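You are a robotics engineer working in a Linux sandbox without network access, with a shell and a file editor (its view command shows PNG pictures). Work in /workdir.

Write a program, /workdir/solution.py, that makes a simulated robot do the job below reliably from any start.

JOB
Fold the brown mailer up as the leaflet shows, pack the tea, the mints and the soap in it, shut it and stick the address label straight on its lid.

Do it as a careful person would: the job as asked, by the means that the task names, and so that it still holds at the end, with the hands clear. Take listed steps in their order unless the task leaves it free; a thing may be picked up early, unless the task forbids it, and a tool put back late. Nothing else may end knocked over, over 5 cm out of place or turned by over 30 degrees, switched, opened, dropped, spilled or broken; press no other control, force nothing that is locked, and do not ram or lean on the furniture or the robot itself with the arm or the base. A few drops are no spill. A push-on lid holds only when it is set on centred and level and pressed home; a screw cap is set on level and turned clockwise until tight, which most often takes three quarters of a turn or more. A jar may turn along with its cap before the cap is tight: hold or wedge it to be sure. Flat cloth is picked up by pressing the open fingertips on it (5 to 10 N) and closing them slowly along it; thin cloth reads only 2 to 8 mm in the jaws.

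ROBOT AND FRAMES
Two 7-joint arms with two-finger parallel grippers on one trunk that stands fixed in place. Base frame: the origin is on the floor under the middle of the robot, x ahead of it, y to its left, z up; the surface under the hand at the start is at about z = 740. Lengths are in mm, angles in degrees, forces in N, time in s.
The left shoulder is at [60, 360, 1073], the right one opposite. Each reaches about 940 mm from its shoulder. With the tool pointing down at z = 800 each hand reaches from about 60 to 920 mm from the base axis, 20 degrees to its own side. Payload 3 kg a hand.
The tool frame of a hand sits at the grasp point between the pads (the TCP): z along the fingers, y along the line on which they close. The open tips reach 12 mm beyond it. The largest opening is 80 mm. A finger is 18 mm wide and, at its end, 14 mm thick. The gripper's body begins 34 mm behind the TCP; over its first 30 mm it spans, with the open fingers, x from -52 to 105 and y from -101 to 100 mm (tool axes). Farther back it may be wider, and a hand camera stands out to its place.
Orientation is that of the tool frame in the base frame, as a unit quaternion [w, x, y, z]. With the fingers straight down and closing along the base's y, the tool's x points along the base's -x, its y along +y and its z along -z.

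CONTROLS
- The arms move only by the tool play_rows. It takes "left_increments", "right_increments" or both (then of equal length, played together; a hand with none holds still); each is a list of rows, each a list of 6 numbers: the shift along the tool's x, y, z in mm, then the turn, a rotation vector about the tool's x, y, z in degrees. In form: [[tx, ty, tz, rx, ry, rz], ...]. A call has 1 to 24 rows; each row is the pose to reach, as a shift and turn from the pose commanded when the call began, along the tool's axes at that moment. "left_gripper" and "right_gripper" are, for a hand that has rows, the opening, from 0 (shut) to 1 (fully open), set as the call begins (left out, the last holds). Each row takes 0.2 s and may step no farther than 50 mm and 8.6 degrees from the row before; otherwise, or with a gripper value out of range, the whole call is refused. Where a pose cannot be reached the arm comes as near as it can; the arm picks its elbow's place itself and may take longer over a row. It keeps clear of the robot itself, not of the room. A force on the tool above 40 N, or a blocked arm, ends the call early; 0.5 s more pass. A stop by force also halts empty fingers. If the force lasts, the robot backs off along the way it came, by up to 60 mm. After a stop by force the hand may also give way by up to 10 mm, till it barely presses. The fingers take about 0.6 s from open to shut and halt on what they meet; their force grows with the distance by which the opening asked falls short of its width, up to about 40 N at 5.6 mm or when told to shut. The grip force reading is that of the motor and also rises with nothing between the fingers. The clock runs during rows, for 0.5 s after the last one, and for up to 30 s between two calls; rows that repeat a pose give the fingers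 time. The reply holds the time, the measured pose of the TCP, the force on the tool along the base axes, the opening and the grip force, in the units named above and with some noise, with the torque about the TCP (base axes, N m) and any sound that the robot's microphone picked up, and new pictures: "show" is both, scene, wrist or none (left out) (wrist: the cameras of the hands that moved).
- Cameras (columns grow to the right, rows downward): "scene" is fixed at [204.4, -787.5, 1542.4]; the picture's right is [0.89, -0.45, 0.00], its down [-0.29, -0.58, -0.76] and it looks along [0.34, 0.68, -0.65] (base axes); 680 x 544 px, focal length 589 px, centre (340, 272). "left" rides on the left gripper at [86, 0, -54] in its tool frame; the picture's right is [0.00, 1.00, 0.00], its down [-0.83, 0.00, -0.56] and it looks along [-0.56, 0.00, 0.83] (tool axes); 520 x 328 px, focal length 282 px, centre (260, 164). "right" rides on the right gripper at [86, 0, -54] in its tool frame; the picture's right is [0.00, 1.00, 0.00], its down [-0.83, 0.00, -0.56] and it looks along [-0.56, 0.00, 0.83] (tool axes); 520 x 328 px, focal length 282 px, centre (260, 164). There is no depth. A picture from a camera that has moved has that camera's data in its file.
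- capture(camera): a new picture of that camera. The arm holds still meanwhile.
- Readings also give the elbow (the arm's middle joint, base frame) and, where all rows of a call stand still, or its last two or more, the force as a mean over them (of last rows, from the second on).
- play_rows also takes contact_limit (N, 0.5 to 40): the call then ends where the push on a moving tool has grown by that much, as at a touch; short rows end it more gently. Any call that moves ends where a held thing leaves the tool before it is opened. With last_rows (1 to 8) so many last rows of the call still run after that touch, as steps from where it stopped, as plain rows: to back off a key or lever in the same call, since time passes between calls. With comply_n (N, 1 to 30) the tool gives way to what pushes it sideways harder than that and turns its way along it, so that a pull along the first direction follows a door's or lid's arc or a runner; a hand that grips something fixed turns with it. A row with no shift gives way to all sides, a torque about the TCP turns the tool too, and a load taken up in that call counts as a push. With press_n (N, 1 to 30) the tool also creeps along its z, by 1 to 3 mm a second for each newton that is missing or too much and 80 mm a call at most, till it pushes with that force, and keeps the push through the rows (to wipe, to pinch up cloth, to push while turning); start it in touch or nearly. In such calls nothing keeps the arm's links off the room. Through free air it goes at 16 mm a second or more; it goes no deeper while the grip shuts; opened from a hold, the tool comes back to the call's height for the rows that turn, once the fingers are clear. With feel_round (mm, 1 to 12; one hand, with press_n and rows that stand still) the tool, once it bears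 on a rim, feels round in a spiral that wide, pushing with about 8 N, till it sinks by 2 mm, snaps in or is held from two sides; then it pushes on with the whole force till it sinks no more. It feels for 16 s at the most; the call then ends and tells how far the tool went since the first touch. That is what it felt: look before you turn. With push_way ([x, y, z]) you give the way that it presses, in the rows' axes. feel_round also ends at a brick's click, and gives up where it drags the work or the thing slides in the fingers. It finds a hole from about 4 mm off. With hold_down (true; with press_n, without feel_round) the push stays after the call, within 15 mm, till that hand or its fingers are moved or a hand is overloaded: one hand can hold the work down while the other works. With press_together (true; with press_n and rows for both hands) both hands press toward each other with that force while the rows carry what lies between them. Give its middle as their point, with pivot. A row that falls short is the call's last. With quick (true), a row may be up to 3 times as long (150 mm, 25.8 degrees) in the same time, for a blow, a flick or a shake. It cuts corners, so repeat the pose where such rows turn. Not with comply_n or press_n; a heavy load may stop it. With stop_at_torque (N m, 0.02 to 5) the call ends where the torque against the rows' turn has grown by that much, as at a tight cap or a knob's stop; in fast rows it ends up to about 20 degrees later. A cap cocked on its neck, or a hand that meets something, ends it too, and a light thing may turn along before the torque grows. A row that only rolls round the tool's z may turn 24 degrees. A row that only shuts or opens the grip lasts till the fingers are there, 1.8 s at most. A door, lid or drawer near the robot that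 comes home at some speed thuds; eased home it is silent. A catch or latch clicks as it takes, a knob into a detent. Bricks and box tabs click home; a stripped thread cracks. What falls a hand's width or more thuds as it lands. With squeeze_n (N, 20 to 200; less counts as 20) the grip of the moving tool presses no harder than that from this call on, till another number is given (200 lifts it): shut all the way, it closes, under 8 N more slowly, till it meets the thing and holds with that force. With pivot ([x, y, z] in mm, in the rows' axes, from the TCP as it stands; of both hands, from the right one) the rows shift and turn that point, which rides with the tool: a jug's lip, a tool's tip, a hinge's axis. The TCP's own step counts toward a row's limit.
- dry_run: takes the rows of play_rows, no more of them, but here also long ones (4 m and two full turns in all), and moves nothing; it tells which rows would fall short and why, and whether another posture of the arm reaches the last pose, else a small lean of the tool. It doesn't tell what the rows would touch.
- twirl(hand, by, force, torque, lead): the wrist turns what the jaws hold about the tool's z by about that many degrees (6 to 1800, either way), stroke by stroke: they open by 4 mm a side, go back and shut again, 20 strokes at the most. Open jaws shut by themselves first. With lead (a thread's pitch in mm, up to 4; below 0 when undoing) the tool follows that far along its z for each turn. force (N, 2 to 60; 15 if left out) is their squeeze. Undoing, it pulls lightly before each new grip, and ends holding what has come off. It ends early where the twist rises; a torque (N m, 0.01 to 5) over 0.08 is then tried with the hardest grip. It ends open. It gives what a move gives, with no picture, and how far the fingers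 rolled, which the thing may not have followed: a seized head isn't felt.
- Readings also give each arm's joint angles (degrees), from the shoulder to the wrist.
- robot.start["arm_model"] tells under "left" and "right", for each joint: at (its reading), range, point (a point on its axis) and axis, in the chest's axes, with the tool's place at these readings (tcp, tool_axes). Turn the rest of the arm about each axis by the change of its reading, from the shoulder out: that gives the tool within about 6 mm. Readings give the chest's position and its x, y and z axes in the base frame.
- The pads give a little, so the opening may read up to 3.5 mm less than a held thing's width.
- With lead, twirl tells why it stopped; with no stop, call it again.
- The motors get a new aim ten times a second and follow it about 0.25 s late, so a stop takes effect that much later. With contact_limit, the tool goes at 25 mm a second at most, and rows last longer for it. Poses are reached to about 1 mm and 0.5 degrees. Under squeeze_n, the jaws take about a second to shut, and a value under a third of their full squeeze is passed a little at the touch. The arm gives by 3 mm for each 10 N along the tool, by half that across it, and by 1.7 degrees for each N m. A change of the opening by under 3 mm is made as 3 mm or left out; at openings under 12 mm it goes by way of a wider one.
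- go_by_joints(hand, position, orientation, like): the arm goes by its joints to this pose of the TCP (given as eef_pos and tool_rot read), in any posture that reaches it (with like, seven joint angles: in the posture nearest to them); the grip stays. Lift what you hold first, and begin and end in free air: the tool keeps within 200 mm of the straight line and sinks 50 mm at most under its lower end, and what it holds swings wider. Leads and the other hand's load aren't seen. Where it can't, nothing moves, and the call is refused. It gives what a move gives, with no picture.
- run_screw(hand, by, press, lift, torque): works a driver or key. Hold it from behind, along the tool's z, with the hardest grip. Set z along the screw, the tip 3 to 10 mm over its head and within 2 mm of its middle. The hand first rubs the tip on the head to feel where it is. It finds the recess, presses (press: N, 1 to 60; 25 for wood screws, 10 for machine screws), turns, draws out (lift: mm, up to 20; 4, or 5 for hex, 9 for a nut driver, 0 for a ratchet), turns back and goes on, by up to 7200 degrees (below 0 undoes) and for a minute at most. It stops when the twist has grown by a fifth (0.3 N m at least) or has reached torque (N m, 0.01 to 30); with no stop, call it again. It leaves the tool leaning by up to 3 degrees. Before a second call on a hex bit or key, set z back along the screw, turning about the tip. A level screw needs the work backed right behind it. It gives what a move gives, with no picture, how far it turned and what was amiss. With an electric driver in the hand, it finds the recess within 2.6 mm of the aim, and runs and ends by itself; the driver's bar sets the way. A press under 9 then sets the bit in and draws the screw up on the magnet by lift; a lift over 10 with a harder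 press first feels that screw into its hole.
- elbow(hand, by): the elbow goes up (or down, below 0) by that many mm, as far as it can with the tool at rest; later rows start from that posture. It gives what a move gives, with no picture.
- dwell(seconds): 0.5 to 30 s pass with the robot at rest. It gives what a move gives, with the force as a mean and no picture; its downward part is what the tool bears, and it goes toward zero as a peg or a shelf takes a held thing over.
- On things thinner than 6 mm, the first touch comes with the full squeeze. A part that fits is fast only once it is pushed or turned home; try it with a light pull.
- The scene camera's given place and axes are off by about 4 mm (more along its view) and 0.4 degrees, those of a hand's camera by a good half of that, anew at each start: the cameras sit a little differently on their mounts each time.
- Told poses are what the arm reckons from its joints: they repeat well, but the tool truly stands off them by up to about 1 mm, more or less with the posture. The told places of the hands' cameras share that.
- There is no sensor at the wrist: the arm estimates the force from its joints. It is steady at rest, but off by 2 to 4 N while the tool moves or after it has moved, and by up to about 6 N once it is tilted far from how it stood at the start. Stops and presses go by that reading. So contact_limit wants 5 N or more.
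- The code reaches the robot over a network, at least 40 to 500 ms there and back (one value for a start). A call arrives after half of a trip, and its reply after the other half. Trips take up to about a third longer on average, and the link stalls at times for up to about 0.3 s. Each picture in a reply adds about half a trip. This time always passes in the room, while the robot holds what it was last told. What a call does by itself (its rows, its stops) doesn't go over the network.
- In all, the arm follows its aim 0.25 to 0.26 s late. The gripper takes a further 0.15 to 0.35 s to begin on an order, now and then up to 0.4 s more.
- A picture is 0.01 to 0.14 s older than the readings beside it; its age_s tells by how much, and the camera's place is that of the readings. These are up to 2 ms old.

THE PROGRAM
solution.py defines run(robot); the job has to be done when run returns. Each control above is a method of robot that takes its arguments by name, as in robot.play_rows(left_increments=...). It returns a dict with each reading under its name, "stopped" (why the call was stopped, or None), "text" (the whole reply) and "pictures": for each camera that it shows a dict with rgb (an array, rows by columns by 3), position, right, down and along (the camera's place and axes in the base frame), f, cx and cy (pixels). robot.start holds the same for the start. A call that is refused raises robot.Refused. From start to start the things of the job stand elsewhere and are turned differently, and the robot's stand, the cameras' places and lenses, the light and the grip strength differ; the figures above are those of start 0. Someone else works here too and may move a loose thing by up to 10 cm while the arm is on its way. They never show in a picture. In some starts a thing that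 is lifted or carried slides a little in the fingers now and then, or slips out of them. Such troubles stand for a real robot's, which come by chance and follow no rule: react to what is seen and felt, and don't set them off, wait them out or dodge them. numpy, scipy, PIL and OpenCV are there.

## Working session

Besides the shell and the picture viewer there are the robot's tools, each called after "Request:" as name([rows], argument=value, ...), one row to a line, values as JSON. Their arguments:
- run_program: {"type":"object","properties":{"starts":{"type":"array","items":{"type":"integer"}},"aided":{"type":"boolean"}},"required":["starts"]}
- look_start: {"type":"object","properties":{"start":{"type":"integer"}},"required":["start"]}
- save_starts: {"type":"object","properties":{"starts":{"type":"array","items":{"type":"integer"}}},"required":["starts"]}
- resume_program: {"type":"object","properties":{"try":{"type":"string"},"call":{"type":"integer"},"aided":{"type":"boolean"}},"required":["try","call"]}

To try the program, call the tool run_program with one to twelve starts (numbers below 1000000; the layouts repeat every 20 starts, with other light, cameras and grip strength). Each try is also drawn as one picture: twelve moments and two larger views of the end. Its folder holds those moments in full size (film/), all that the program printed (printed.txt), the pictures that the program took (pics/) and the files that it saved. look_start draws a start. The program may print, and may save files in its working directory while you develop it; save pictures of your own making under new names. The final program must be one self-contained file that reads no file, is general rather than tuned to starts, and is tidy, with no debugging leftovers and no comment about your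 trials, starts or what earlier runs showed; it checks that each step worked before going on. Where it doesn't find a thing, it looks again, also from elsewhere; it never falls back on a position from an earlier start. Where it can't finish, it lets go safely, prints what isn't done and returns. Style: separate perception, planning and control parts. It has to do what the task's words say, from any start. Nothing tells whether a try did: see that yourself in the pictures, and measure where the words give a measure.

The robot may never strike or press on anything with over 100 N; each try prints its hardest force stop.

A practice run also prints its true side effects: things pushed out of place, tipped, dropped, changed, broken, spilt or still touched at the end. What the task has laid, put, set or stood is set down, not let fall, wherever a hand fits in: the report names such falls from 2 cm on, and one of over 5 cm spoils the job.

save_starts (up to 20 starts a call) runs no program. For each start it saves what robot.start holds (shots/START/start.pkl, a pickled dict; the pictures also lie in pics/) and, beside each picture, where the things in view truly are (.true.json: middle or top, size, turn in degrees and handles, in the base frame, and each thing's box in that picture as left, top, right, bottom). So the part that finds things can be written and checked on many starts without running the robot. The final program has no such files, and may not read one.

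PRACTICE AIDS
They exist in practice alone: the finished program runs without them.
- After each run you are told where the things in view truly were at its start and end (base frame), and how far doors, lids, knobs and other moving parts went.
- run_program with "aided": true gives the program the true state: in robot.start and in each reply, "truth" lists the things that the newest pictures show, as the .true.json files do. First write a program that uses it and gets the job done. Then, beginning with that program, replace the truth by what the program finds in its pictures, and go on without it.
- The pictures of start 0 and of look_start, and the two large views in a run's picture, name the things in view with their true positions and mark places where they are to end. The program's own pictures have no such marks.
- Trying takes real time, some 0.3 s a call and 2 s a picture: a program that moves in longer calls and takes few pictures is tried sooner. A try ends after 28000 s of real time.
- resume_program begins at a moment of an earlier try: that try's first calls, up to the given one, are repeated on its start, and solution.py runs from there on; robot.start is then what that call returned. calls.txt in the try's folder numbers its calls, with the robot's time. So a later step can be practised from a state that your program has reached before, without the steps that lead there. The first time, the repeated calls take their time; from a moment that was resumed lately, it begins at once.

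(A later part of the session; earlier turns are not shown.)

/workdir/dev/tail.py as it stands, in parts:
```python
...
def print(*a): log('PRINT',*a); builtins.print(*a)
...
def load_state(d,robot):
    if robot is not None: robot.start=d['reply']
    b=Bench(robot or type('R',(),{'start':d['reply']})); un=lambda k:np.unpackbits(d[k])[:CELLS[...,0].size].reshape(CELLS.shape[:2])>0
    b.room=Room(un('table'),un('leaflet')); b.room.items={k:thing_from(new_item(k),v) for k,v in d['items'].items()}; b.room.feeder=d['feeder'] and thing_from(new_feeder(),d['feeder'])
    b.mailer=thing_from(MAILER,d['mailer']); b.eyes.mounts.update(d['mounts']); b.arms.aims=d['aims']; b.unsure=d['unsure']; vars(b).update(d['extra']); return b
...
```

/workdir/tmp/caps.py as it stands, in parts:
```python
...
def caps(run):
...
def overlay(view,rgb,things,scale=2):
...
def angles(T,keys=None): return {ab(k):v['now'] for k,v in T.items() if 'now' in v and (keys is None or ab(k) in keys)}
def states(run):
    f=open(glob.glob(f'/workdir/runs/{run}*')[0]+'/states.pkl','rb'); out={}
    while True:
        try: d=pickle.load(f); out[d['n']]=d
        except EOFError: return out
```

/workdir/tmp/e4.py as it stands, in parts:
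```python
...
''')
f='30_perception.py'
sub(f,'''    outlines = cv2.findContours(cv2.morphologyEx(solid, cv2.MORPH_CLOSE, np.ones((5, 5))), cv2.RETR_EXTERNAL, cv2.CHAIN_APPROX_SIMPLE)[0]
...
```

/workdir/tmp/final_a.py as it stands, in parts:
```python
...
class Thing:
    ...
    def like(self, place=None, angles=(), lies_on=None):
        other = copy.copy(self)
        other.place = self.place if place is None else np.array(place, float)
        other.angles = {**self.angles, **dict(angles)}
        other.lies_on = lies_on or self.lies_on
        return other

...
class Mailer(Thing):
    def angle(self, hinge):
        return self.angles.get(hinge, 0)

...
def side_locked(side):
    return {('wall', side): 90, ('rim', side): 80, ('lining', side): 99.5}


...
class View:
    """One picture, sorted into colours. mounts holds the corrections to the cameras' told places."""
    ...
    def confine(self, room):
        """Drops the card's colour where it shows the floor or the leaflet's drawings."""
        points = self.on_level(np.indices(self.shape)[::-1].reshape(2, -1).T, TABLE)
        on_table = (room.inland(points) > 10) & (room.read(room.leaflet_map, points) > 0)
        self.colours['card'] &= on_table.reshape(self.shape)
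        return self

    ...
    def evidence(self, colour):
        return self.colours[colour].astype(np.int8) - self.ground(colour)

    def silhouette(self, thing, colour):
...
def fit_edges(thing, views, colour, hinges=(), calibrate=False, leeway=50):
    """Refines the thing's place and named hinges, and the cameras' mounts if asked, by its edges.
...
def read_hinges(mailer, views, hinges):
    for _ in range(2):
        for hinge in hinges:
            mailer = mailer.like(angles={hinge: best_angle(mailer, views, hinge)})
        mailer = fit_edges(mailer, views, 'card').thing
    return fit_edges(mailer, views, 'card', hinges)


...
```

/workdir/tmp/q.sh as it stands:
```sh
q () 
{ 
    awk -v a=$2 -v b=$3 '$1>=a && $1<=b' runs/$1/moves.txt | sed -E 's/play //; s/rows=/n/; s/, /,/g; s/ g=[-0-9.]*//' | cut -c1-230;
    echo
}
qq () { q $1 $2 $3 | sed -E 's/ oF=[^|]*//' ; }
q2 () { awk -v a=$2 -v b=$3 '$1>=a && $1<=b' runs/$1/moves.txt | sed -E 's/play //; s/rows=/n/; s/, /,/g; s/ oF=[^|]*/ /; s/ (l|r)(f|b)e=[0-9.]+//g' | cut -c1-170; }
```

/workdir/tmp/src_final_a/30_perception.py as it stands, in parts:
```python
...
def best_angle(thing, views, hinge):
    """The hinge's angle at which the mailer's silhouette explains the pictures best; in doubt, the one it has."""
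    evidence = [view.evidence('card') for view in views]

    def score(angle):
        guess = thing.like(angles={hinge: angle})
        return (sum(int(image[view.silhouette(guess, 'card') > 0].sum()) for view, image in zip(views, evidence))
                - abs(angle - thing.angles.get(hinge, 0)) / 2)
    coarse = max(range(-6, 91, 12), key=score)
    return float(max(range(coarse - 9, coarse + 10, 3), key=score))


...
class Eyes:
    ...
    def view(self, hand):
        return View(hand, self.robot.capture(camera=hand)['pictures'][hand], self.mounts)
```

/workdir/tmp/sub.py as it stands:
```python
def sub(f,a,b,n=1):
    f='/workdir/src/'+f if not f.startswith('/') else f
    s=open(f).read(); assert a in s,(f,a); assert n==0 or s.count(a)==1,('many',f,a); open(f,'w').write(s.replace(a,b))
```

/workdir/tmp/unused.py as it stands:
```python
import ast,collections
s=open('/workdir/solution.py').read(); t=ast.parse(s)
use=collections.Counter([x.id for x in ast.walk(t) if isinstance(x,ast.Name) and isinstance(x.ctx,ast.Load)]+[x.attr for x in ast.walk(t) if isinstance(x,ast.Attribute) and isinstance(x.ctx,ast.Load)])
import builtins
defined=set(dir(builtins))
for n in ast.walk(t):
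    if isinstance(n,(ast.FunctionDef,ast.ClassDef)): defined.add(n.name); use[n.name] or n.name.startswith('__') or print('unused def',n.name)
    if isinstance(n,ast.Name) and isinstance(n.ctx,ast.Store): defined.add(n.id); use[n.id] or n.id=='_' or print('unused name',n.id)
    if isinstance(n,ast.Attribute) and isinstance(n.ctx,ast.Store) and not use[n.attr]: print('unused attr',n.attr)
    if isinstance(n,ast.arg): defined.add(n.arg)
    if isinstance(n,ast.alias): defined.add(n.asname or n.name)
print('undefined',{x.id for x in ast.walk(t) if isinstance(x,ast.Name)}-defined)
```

```bash
cd /workdir && ./sec 097_start105 raise_walls 170; . tmp/q.sh; q2 097_start105 272 305
```

```text
--- 097_start105
== raise_walls #240 t=0
 slide #240 right merit 25 [ 389.4 -150.9 -70.6] -> [280. 0. -70.]
 #252 look [280.6 -1.1 -69.9] back err [ 0.5 0.3 -2. ] yaw 0.1 
 plan 1 lrlr [280.6 -1.1 -69.9] merit 15
 #274 square 0.30 2.6 91.7 [280.7 -0.8 -69.6] back err [-14.9 -5.8 3. ] yaw 0.4 fw=82/92.1 bw=92/68.9
 #274 square 0.98 0.6 69.1 [317.5 12.7 -69.4] back err [-0.4 -0.3 -1. ] yaw 0.6 fw=93/92.1 bw=69/68.9
 #278 square 0.93 1.6 89.4 [317. 11.6 -68.9] back err [-1.3 -1.6 -0. ] yaw 1.1 fw=90/86.9 bw=89/89.5
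 #278 square 0.72 2.3 75.0 [339.2 20.6 -67.9] back err [ 6.5 2.8 -2.1] yaw 2.1 fw=96/86.9 bw=75/89.5
 #280 square 0.94 1.5 89.5 [317. 11.2 -68.9] back err [-1.2 -1.9 -0. ] yaw 1.1 fw=90/87.0 bw=89/89.5
 #280 square 0.73 2.1 75.1 [339.4 19.7 -67.8] back err [ 6.7 2. -2.1] yaw 2.2 fw=97/87.0 bw=75/89.5
 #290 square 0.92 0.8 90.0 [317.8 14.3 -69.3] back err [ 0.3 1. -0. ] yaw 0.7 fw=88/87.4 bw=90/89.9 row=0/?
 #290 square 0.80 0.9 87.5 [322.9 16.2 -69.4] back err [ 3. 2. -0.1] yaw 0.6 fw=91/87.4 bw=87/89.9 row=-2/?
 #293 square 0.91 0.8 88.7 [317.8 14.5 -69.4] back err [-0. 0.6 -0. ] yaw 0.6 fw=89/88.6 bw=89/88.7 row=0/?
 #293 square 0.79 1.0 85.6 [324. 16.8 -69.4] back err [ 3.1 1.8 -0.2] yaw 0.6 fw=92/88.6 bw=86/88.7 row=-2/?
 #295 right hand out of reach, approached as far as the arm can: row 24 (row 24: the arm is stretched; short by 17.0 mm and 2.0 degrees)
PRINT raise the walls: right hand out of reach, approached as far as the arm can: row 24 (row 24: the arm is stretched; short by 17.0 mm and 2.0 degrees)
 #297 right hand out of reach, approached as far as the arm can: row 1 (row 1: the arm is stretched; short by 20.0 mm and 0.0 degrees)
 #298 right hand out of reach, approached as far as the arm can: row 1 (row 1: the arm is stretched; short by 11.0 mm and 0.0 degrees)
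 #306 look [337.4 60. -55. ] back err [ 1.1 0. -0.8] yaw 0.0 fw=57/? bw=47/? row=50/? rwt=-13/? riw=21/?
== raise_walls #306 t=680
 slide #306 right merit 21 [337.4 60. -55. ] -> [ 280. 0. -110.]
 #320 look [ 280.5 -0.3 -109.9] back err [ 0.6 -0.8 -0.8] yaw 0.1 rwt=-13/1.3 riw=21/1.3
 plan -1 rlrl [ 280.5 -0.3 -109.9] merit 15
 #342 square 0.61 1.4 88.2 [ 284.6 -3.1 -109.8] back err [-7.4 2.8 1. ] yaw 0.2 fw=84/92.2 bw=88/78.8
 #342 square 0.79 0.7 77.8 [ 303.1 -8.9 -110. ] back err [ 0.7 0.5 -0.4] yaw -0.0 fw=93/92.2 bw=78/78.8
 #346 square 0.91 1.5 88.0 [ 302.1 -7.9 -110.3] back err [-0.3 1.5 -0. ] yaw -0.3 fw=90/89.4 bw=88/88.1
 #346 square 0.61 2.8 76.4 [ 325.2 -17.6 -110.1] back err [11.4 -3.7 -1.7] yaw -0.1 fw=97/89.4 bw=76/88.1
 #349 square 0.91 1.3 89.6 [ 301.4 -7.6 -109.9] back err [-0.1 1.7 -0. ] yaw 0.1 fw=89/88.3 bw=90/89.4
 #349 square 0.56 2.9 78.7 [ 323.7 -15.5 -109.5] back err [11.3 -2. -1.2] yaw 0.5 fw=98/88.3 bw=79/89.4
 #359 square 0.98 0.7 89.8 [ 301.9 -10.1 -109.5] back err [-0.3 -0.5 -0. ] yaw 0.5 fw=88/87.2 bw=90/90.1 rwt=-13/1.3 low=1/1.3
 #359 square 0.90 0.8 88.5 [ 304.5 -11.1 -109.5] back err [ 1. -1.1 -0. ] yaw 0.5 fw=90/87.2 bw=89/90.1 rwt=-13/1.3 low=0/1.3
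 #362 square 0.99 0.7 88.6 [ 302. -10. -109.4] back err [ 0.5 0.1 -0. ] yaw 0.6 fw=90/88.7 bw=89/88.8 rwt=-13/1.3 low=1/?
 #362 square 0.81 0.8 86.7 [ 305.7 -11.3 -109.5] back err [ 2.4 -0.7 -0.1] yaw 0.5 fw=92/88.7 bw=87/88.8 rwt=-13/1.3 low=0/?
 #374 heard: click, click
 #382 look [ 303.5 -11. -110.1] back err [ 2.3 -2.1 0. ] yaw 0.9 row=46/48.1 rwt=97/1.3 riw=77/1.3
272 r n20 p=[415.7,-56.2,819.0] F=[2.7,-2.0,-1.7] w=2.8 g=44.8 | mailer@355,28,800,-70 fw=92.1 rlw=0.3 bw=68.9 l=0.9
275 r n12 p=[444.1,-45.1,813.9] F=[2.0,-4.4,15.2] w=2.8 g=44.8 | mailer@374,35,803,-70 row=0.8 fw=86.4 bw=89.1 l=0.4
276 go_b l n0 p=[351.3,46.6,971.6] F=[-0.1,-2.8,0.1] w=55.9 g=0.1 | fw=86.9 bw=89.4
281 l n3 p=[388.3,61.6,907.6] F=[-1.9,-1.7,0.9] w=43.9 g=0.1 | 
282 l n2 p=[388.7,61.7,888.5] F=[-2.2,-0.6,-1.0] w=43.9 g=0.1 | fw=87.2 bw=89.7
283 l n5 p=[389.0,61.8,881.6] F=[0.3,-1.7,4.0] w=43.8 g=0.1 | 
284 r n4 p=[444.2,-45.2,813.0] F=[3.5,-2.6,-1.5] w=23.8 g=0.1 | fw=86.7
285 l n6 p=[389.3,62.1,881.3] F=[-3.7,-0.8,24.5] w=43.9 g=0.1 | fw=87.6
286 r n6 p=[525.5,-88.9,918.5] F=[1.8,-2.1,-1.5] w=23.8 g=0.0 | fw=87.3 bw=90.1
287 go_b r n0 p=[519.5,-184.9,930.1] F=[1.9,-1.0,-0.9] w=23.8 g=0.1 | 
288 go_b r n0 p=[401.4,-226.5,938.4] F=[0.6,-0.6,-1.5] w=23.8 g=0.0 | 
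291 l n4 p=[387.0,61.1,881.2] F=[-3.0,-2.0,21.7] w=43.8 g=0.0 | fw=88.5 bw=88.6
294 r n3 p=[439.8,-209.9,847.7] F=[0.3,-1.0,0.3] w=52.8 g=0.0 | fw=88.8
295 r n24 p=[545.8,-58.1,840.9] F=[2.7,-1.1,-0.3] w=52.7 g=0.1 | riw=4.9 rwt=5.5 row=85.8 fw=89.1
296 r n3 p=[545.4,-56.7,840.8] F=[1.7,-1.6,-1.1] w=64.7 g=0.0 | row=88.7
297 r n3 p=[545.4,-56.7,840.8] F=[1.7,-1.5,-1.2] w=64.7 g=0.1 | 
298 r n7 p=[546.9,-57.4,850.1] F=[2.4,-0.8,-1.4] w=64.6 g=0.0 | riw=4.3 rwt=4.8
299 l n3 p=[386.2,60.7,880.9] F=[-2.1,-1.6,25.5] w=55.4 g=0.1 | mailer@371,34,803,-70 riw=4.0 rwt=4.4 fw=92.1 bw=85.5
300 l n3 p=[375.0,78.8,930.6] F=[-1.3,-1.0,-2.6] w=55.8 g=0.1 | mailer@352,71,790,-57 riw=2.2 rwt=2.4 row=60.0 fw=54.1 bw=51.7
301 l n2 p=[375.0,78.5,964.2] F=[-1.0,-0.5,-0.3] w=55.8 g=0.1 | 
302 go_b l n0 p=[488.4,382.7,1128.3] F=[-1.0,0.7,-0.5] w=55.8 g=0.1 | row=59.5 bw=49.8 leaflet@824,-23,873,-93
303 go_b r n0 p=[604.6,-163.2,1039.9] F=[0.3,-0.2,-0.5] w=64.7 g=0.0 | mailer@352,71,787,-55 riw=1.4 rwt=1.3 row=48.6
304 go_b r n0 p=[488.3,-382.5,1128.5] F=[-0.1,0.6,0.4] w=64.7 g=0.0 | tf=0.5
```

```bash
cd /workdir && cat > tmp/t33.py <<'E'
from caps import *
run='097_start105'; C={c[0]:c for c in caps(run)}; S=states(run); print(S.keys()); b=load_state(S[382],None)
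V=[View(C[i][1],C[i][2],b.eyes.mounts).confine(b.room) for i in(381,382)]
H=list(side_locked(1))
m0=b.mailer.like(angles=dict(zip(H,(50,-13,21)))); m1=b.mailer.like(angles=dict(zip(H,(48,1,1))))
for m in (m0,m1,b.mailer):
    f=fit_edges(m,V,'card',H); print(f.share,f.edges,[round(f.thing.angle(h)) for h in H],f.thing.place,[int(v.evidence('card')[v.silhouette(f.thing,'card')>0].sum()) for v in V])
    f=read_hinges(m,V,H); print('  ',f.share,f.edges,[round(f.thing.angle(h)) for h in H],f.thing.place)
cv2.imwrite('/workdir/tmp/a.png',np.vstack([np.hstack([overlay(v,C[i][2]['rgb'],[m],1.5) for v,i in zip(V,(381,382))]) for m in (m1,b.mailer)]))
E
cd tmp && python t33.py
```

```text
dict_keys([240, 306, 382])
0.8854524627720504 873 [46, -5, 10] [ 303.8  -10.4 -110.3] [5780, 13274]
   0.8899082568807339 763 [46, 99, 74] [ 303.7  -10.6 -110.2]
0.8867052023121387 865 [46, 1, 4] [ 303.8  -10.4 -110.3] [5779, 13271]
   0.8841743119266054 872 [46, 1, 4] [ 303.8  -10.4 -110.3]
0.887434554973822 764 [46, 97, 76] [ 303.8  -10.6 -110.2] [5666, 13280]
   0.9005376344086021 744 [46, 98, 76] [ 303.5  -11.  -110.1]
```

View /workdir/tmp/a.png

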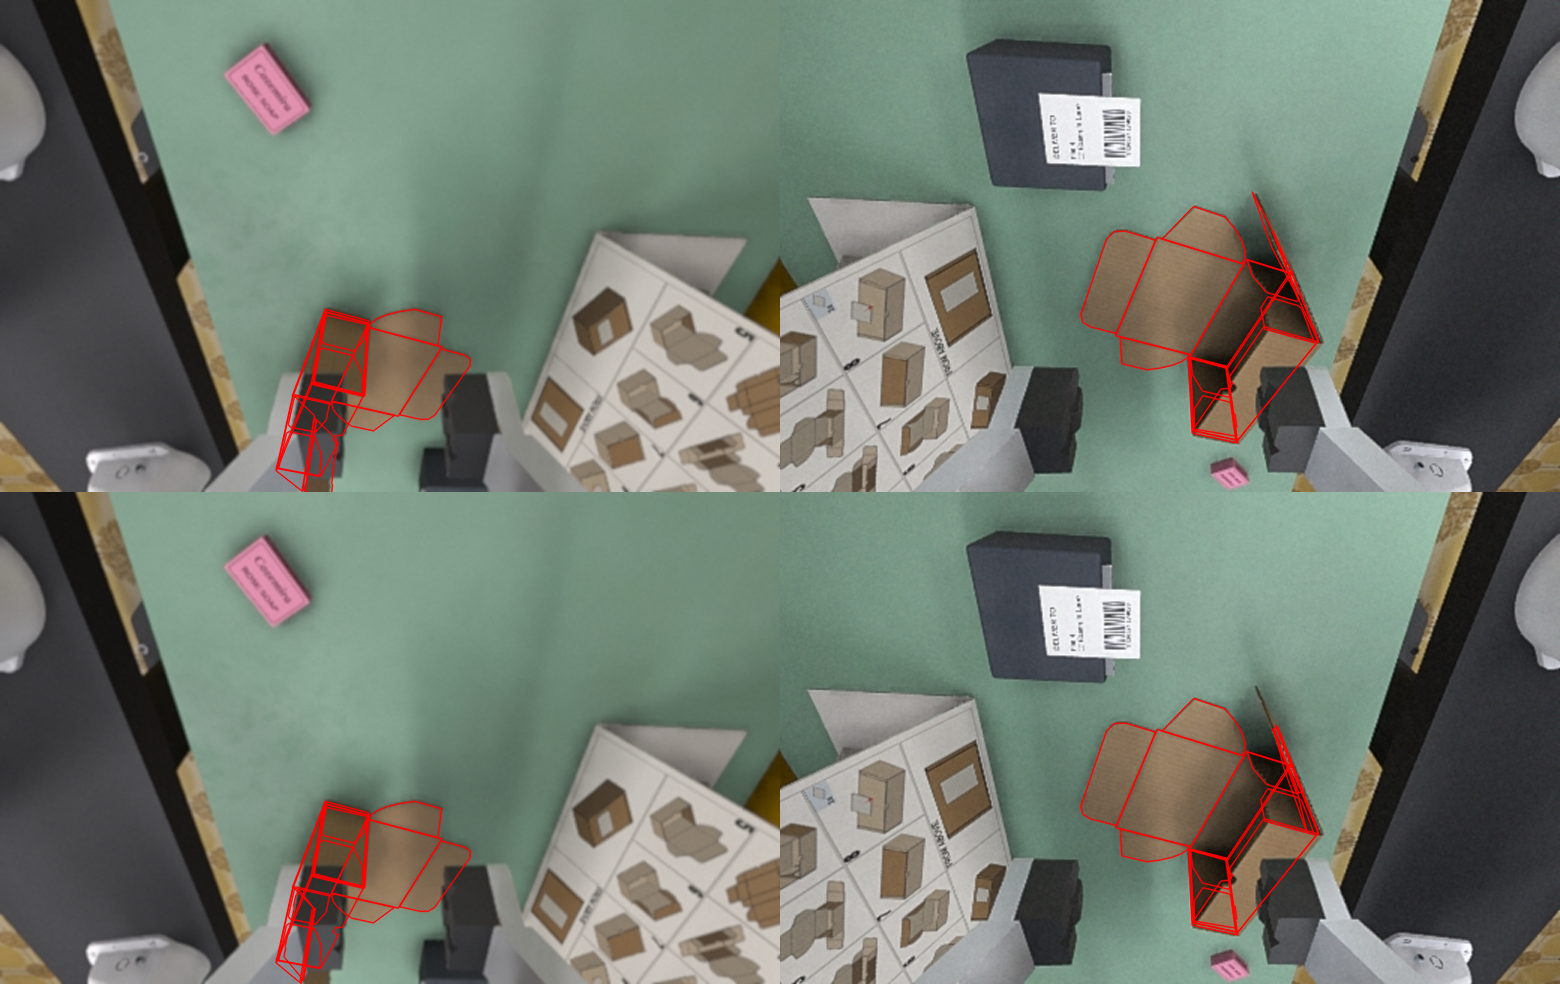

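```bash
cd /workdir && python - <<'E'
import sys; sys.path.insert(0,'tmp')
from sub import sub
sub('30_perception.py','''    evidence = [view.evidence('card') for view in views]

    def score''','''    evidence, known = [view.evidence('card') for view in views], round(thing.angle(hinge))

    def score''')
sub('30_perception.py','''                - abs(angle - thing.angles.get(hinge, 0)) / 2)
    coarse = max(range(-6, 91, 12), key=score)''','''                - abs(angle - known) / 2)
    coarse = max([known, *range(-6, 91, 12)], key=score)''')
E
./dv && cd tmp && python t33.py
```

```text
dict_keys([240, 306, 382])
0.8854524627720504 873 [46, -5, 10] [ 303.8  -10.4 -110.3] [5780, 13274]
   0.8872266973532796 869 [46, -6, 10] [ 303.7  -10.5 -110.2]
0.8867052023121387 865 [46, 1, 4] [ 303.8  -10.4 -110.3] [5779, 13271]
   0.8834285714285715 875 [46, 1, 4] [ 303.8  -10.3 -110.3]
0.887434554973822 764 [46, 97, 76] [ 303.8  -10.6 -110.2] [5666, 13280]
   0.896414342629482 753 [46, 97, 77] [ 303.5  -10.9 -110.1]
```

```bash
cd /workdir && ./dv 097_start105 306; head -3 runs/097_start105/calls.txt; grep -E '^30[5-8] ' runs/097_start105/calls.txt
```

```text
1 3.3 s go_by_joints
2 6.8 s go_by_joints
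3 8.6 s go_by_joints
305 680.6 s capture
306 680.9 s capture
307 713.5 s go_by_joints
308 715.5 s go_by_joints
```

Request:
resume_program(try="097_start105", call=306, aided=true)

```text
start 105: the program ran to its end; ended at 1466 s after 399 calls; force stops 0; side effects: none; picture: runs/098_start105/film.png
truly, at the start (base frame, mm): brown mailer middle [470.0, -62.0, 741.0], turned 27.0 degrees; tea middle [479.0, 287.0, 750.0], turned 126.0 degrees; brown mailer inside top [468.0, -58.0, 743.0], turned 27.0 degrees; mints middle [306.0, 231.0, 749.0], turned 35.0 degrees; soap middle [368.0, 364.0, 750.0], turned -58.0 degrees; address label middle [556.0, -341.0, 815.0], turned -93.0 degrees; brown mailer front wall middle [513.0, -145.0, 741.0], turned to 0.0 degrees (shut 90.0, open 0.0); brown mailer left front ear middle [399.0, -202.0, 741.0], turned to -0.0 degrees (shut 90.0, open 0.0); label feeder middle [596.0, -343.0, 777.0], turned -93.0 degrees; brown mailer right lid wing middle [488.0, 158.0, 741.0], turned to 0.0 degrees (shut 90.0, open 0.0); brown mailer tuck flap middle [344.0, 183.0, 741.0], turned to -0.0 degrees (shut 90.0, open 0.0); brown mailer right front ear middle [626.0, -86.0, 741.0], turned to -0.0 degrees (shut 90.0, open 0.0); brown mailer left outer wall middle [349.0, -124.0, 741.0], turned to 0.0 degrees (shut 90.0, open 0.0); brown mailer lid middle [385.0, 104.0, 741.0], turned to -0.0 degrees (shut 90.0, open 0.0); brown mailer left wall top middle [317.0, -140.0, 741.0], turned to 0.0 degrees (shut 90.0, open 0.0); brown mailer right outer wall middle [591.0, 0.0, 741.0], turned to 0.0 degrees (shut 90.0, open 0.0)
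truly, at the end (base frame, mm): address label middle [403.0, 25.0, 806.0], turned 1.0 degrees; label feeder middle [597.0, -343.0, 777.0], turned -93.0 degrees
truly, parts that move: brown mailer front wall turns from 90 (shut) to 0 (open) degrees: 0 at the start, 0 to 92.2 on the way, 89.4 at the end; brown mailer left front ear turns from 90 (shut) to 0 (open) degrees: -0 at the start, -0 to 91.1 on the way, 89.5 at the end; brown mailer right lid wing turns from 90 (shut) to 0 (open) degrees: 0 at the start, 0 to 166.7 on the way, 89.8 at the end; brown mailer tuck flap turns from 90 (shut) to 0 (open) degrees: -0 at the start, -0 to 101.7 on the way, 88.1 at the end; brown mailer right front ear turns from 90 (shut) to 0 (open) degrees: -0 at the start, -0 to 93.8 on the way, 89.5 at the end; brown mailer left outer wall turns from 90 (shut) to 0 (open) degrees: 0 at the start, 0 to 90.4 on the way, 89.6 at the end; brown mailer lid turns from 90 (shut) to 0 (open) degrees: -0 at the start, -0.9 to 91.5 on the way, 91.5 at the end; brown mailer left wall top turns from 90 (shut) to 0 (open) degrees: 0 at the start, 0 to 99.6 on the way, 90.4 at the end
```

```bash
cd /workdir && grep -E '^==|PRINT|click|END|^    ' runs/098_start105/log.txt | grep -v -E 'refound|read_item' | cut -c1-140; ./build; python tmp/unused.py; awk 'length>120' solution.py | wc -l; wc -l solution.py; grep -c -i -E 'truth|pickle|open\(' solution.py; python -c "import solution"
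```

```text
== raise_walls #306 t=0 real=0
   #374 play_rows heard: click, click
== lock_second_side #382 t=835 real=263
   #422 play_rows heard: click, click
== seat_side #432 t=932 real=401
== seat_side #446 t=955 real=425
== fold_wing #456 t=971 real=443
== fold_wing #487 t=1031 real=524
== set_upright #518 t=1092 real=607
== pack_item #532 t=1122 real=647
== pack_item #568 t=1214 real=775
== pack_item #589 t=1249 real=814
== shut_lid #612 t=1290 real=861
== take_label #639 t=1353 real=958
== lay_label #654 t=1384 real=994
== press_label #674 t=1420 real=1069
END #703 t=1464 real=1120
    brown mailer [421.0, 24.0, 741.0] -179.0 0 [740.0, 743.0]
    inside -179.0
    address label [403.0, 25.0, 806.0] 1.0 2 [804.0, 808.0]
    tea [469.0, 32.0, 753.0] -89.0 0 [743.0, 764.0]
    mints [367.0, 30.0, 752.0] -90.0 0 [743.0, 761.0]
    soap [418.0, 30.0, 753.0] 91.0 0 [743.0, 764.0]
unused def run
undefined {'refusal', 'setback'}
0
2383 solution.py
2
```

```bash
cd /workdir && grep -n -i -E 'truth|pickle|open\(' solution.py; head -30 solution.py; cp solution.py tmp/final_b.py; rm -rf tmp/src_final_b; cp -r src tmp/src_final_b
```

```text
1260:def in_the_open(start, goals, obstacles, gap):
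1271:    spots = in_the_open(place[:2], CELLS[::6, ::6].reshape(-1, 2), standing[:, :2], 65)
"""Folds a mailer, packs three things in it, shuts it and sticks the address label on its lid.

The parts of the file, in order: geometry, models of the things, perception, planning (the arms,
the hands' paths, where to work), control, and the job. Lengths are in mm, angles in degrees and
forces in N. A pose is a 4 x 4 matrix; a place is (x, y, yaw) on the table.
"""
import contextlib
import copy
import itertools
import math
from collections import Counter, namedtuple

import cv2
import numpy as np
from scipy import sparse
from scipy.spatial.transform import Rotation

# ======================================================================================
# Geometry
# ======================================================================================

TABLE = 740.0
HANDS = ('left', 'right')
OTHER = {'left': 'right', 'right': 'left'}
SIDES = (-1, 1)


def vec(*values):
    return np.array(values, float)
```

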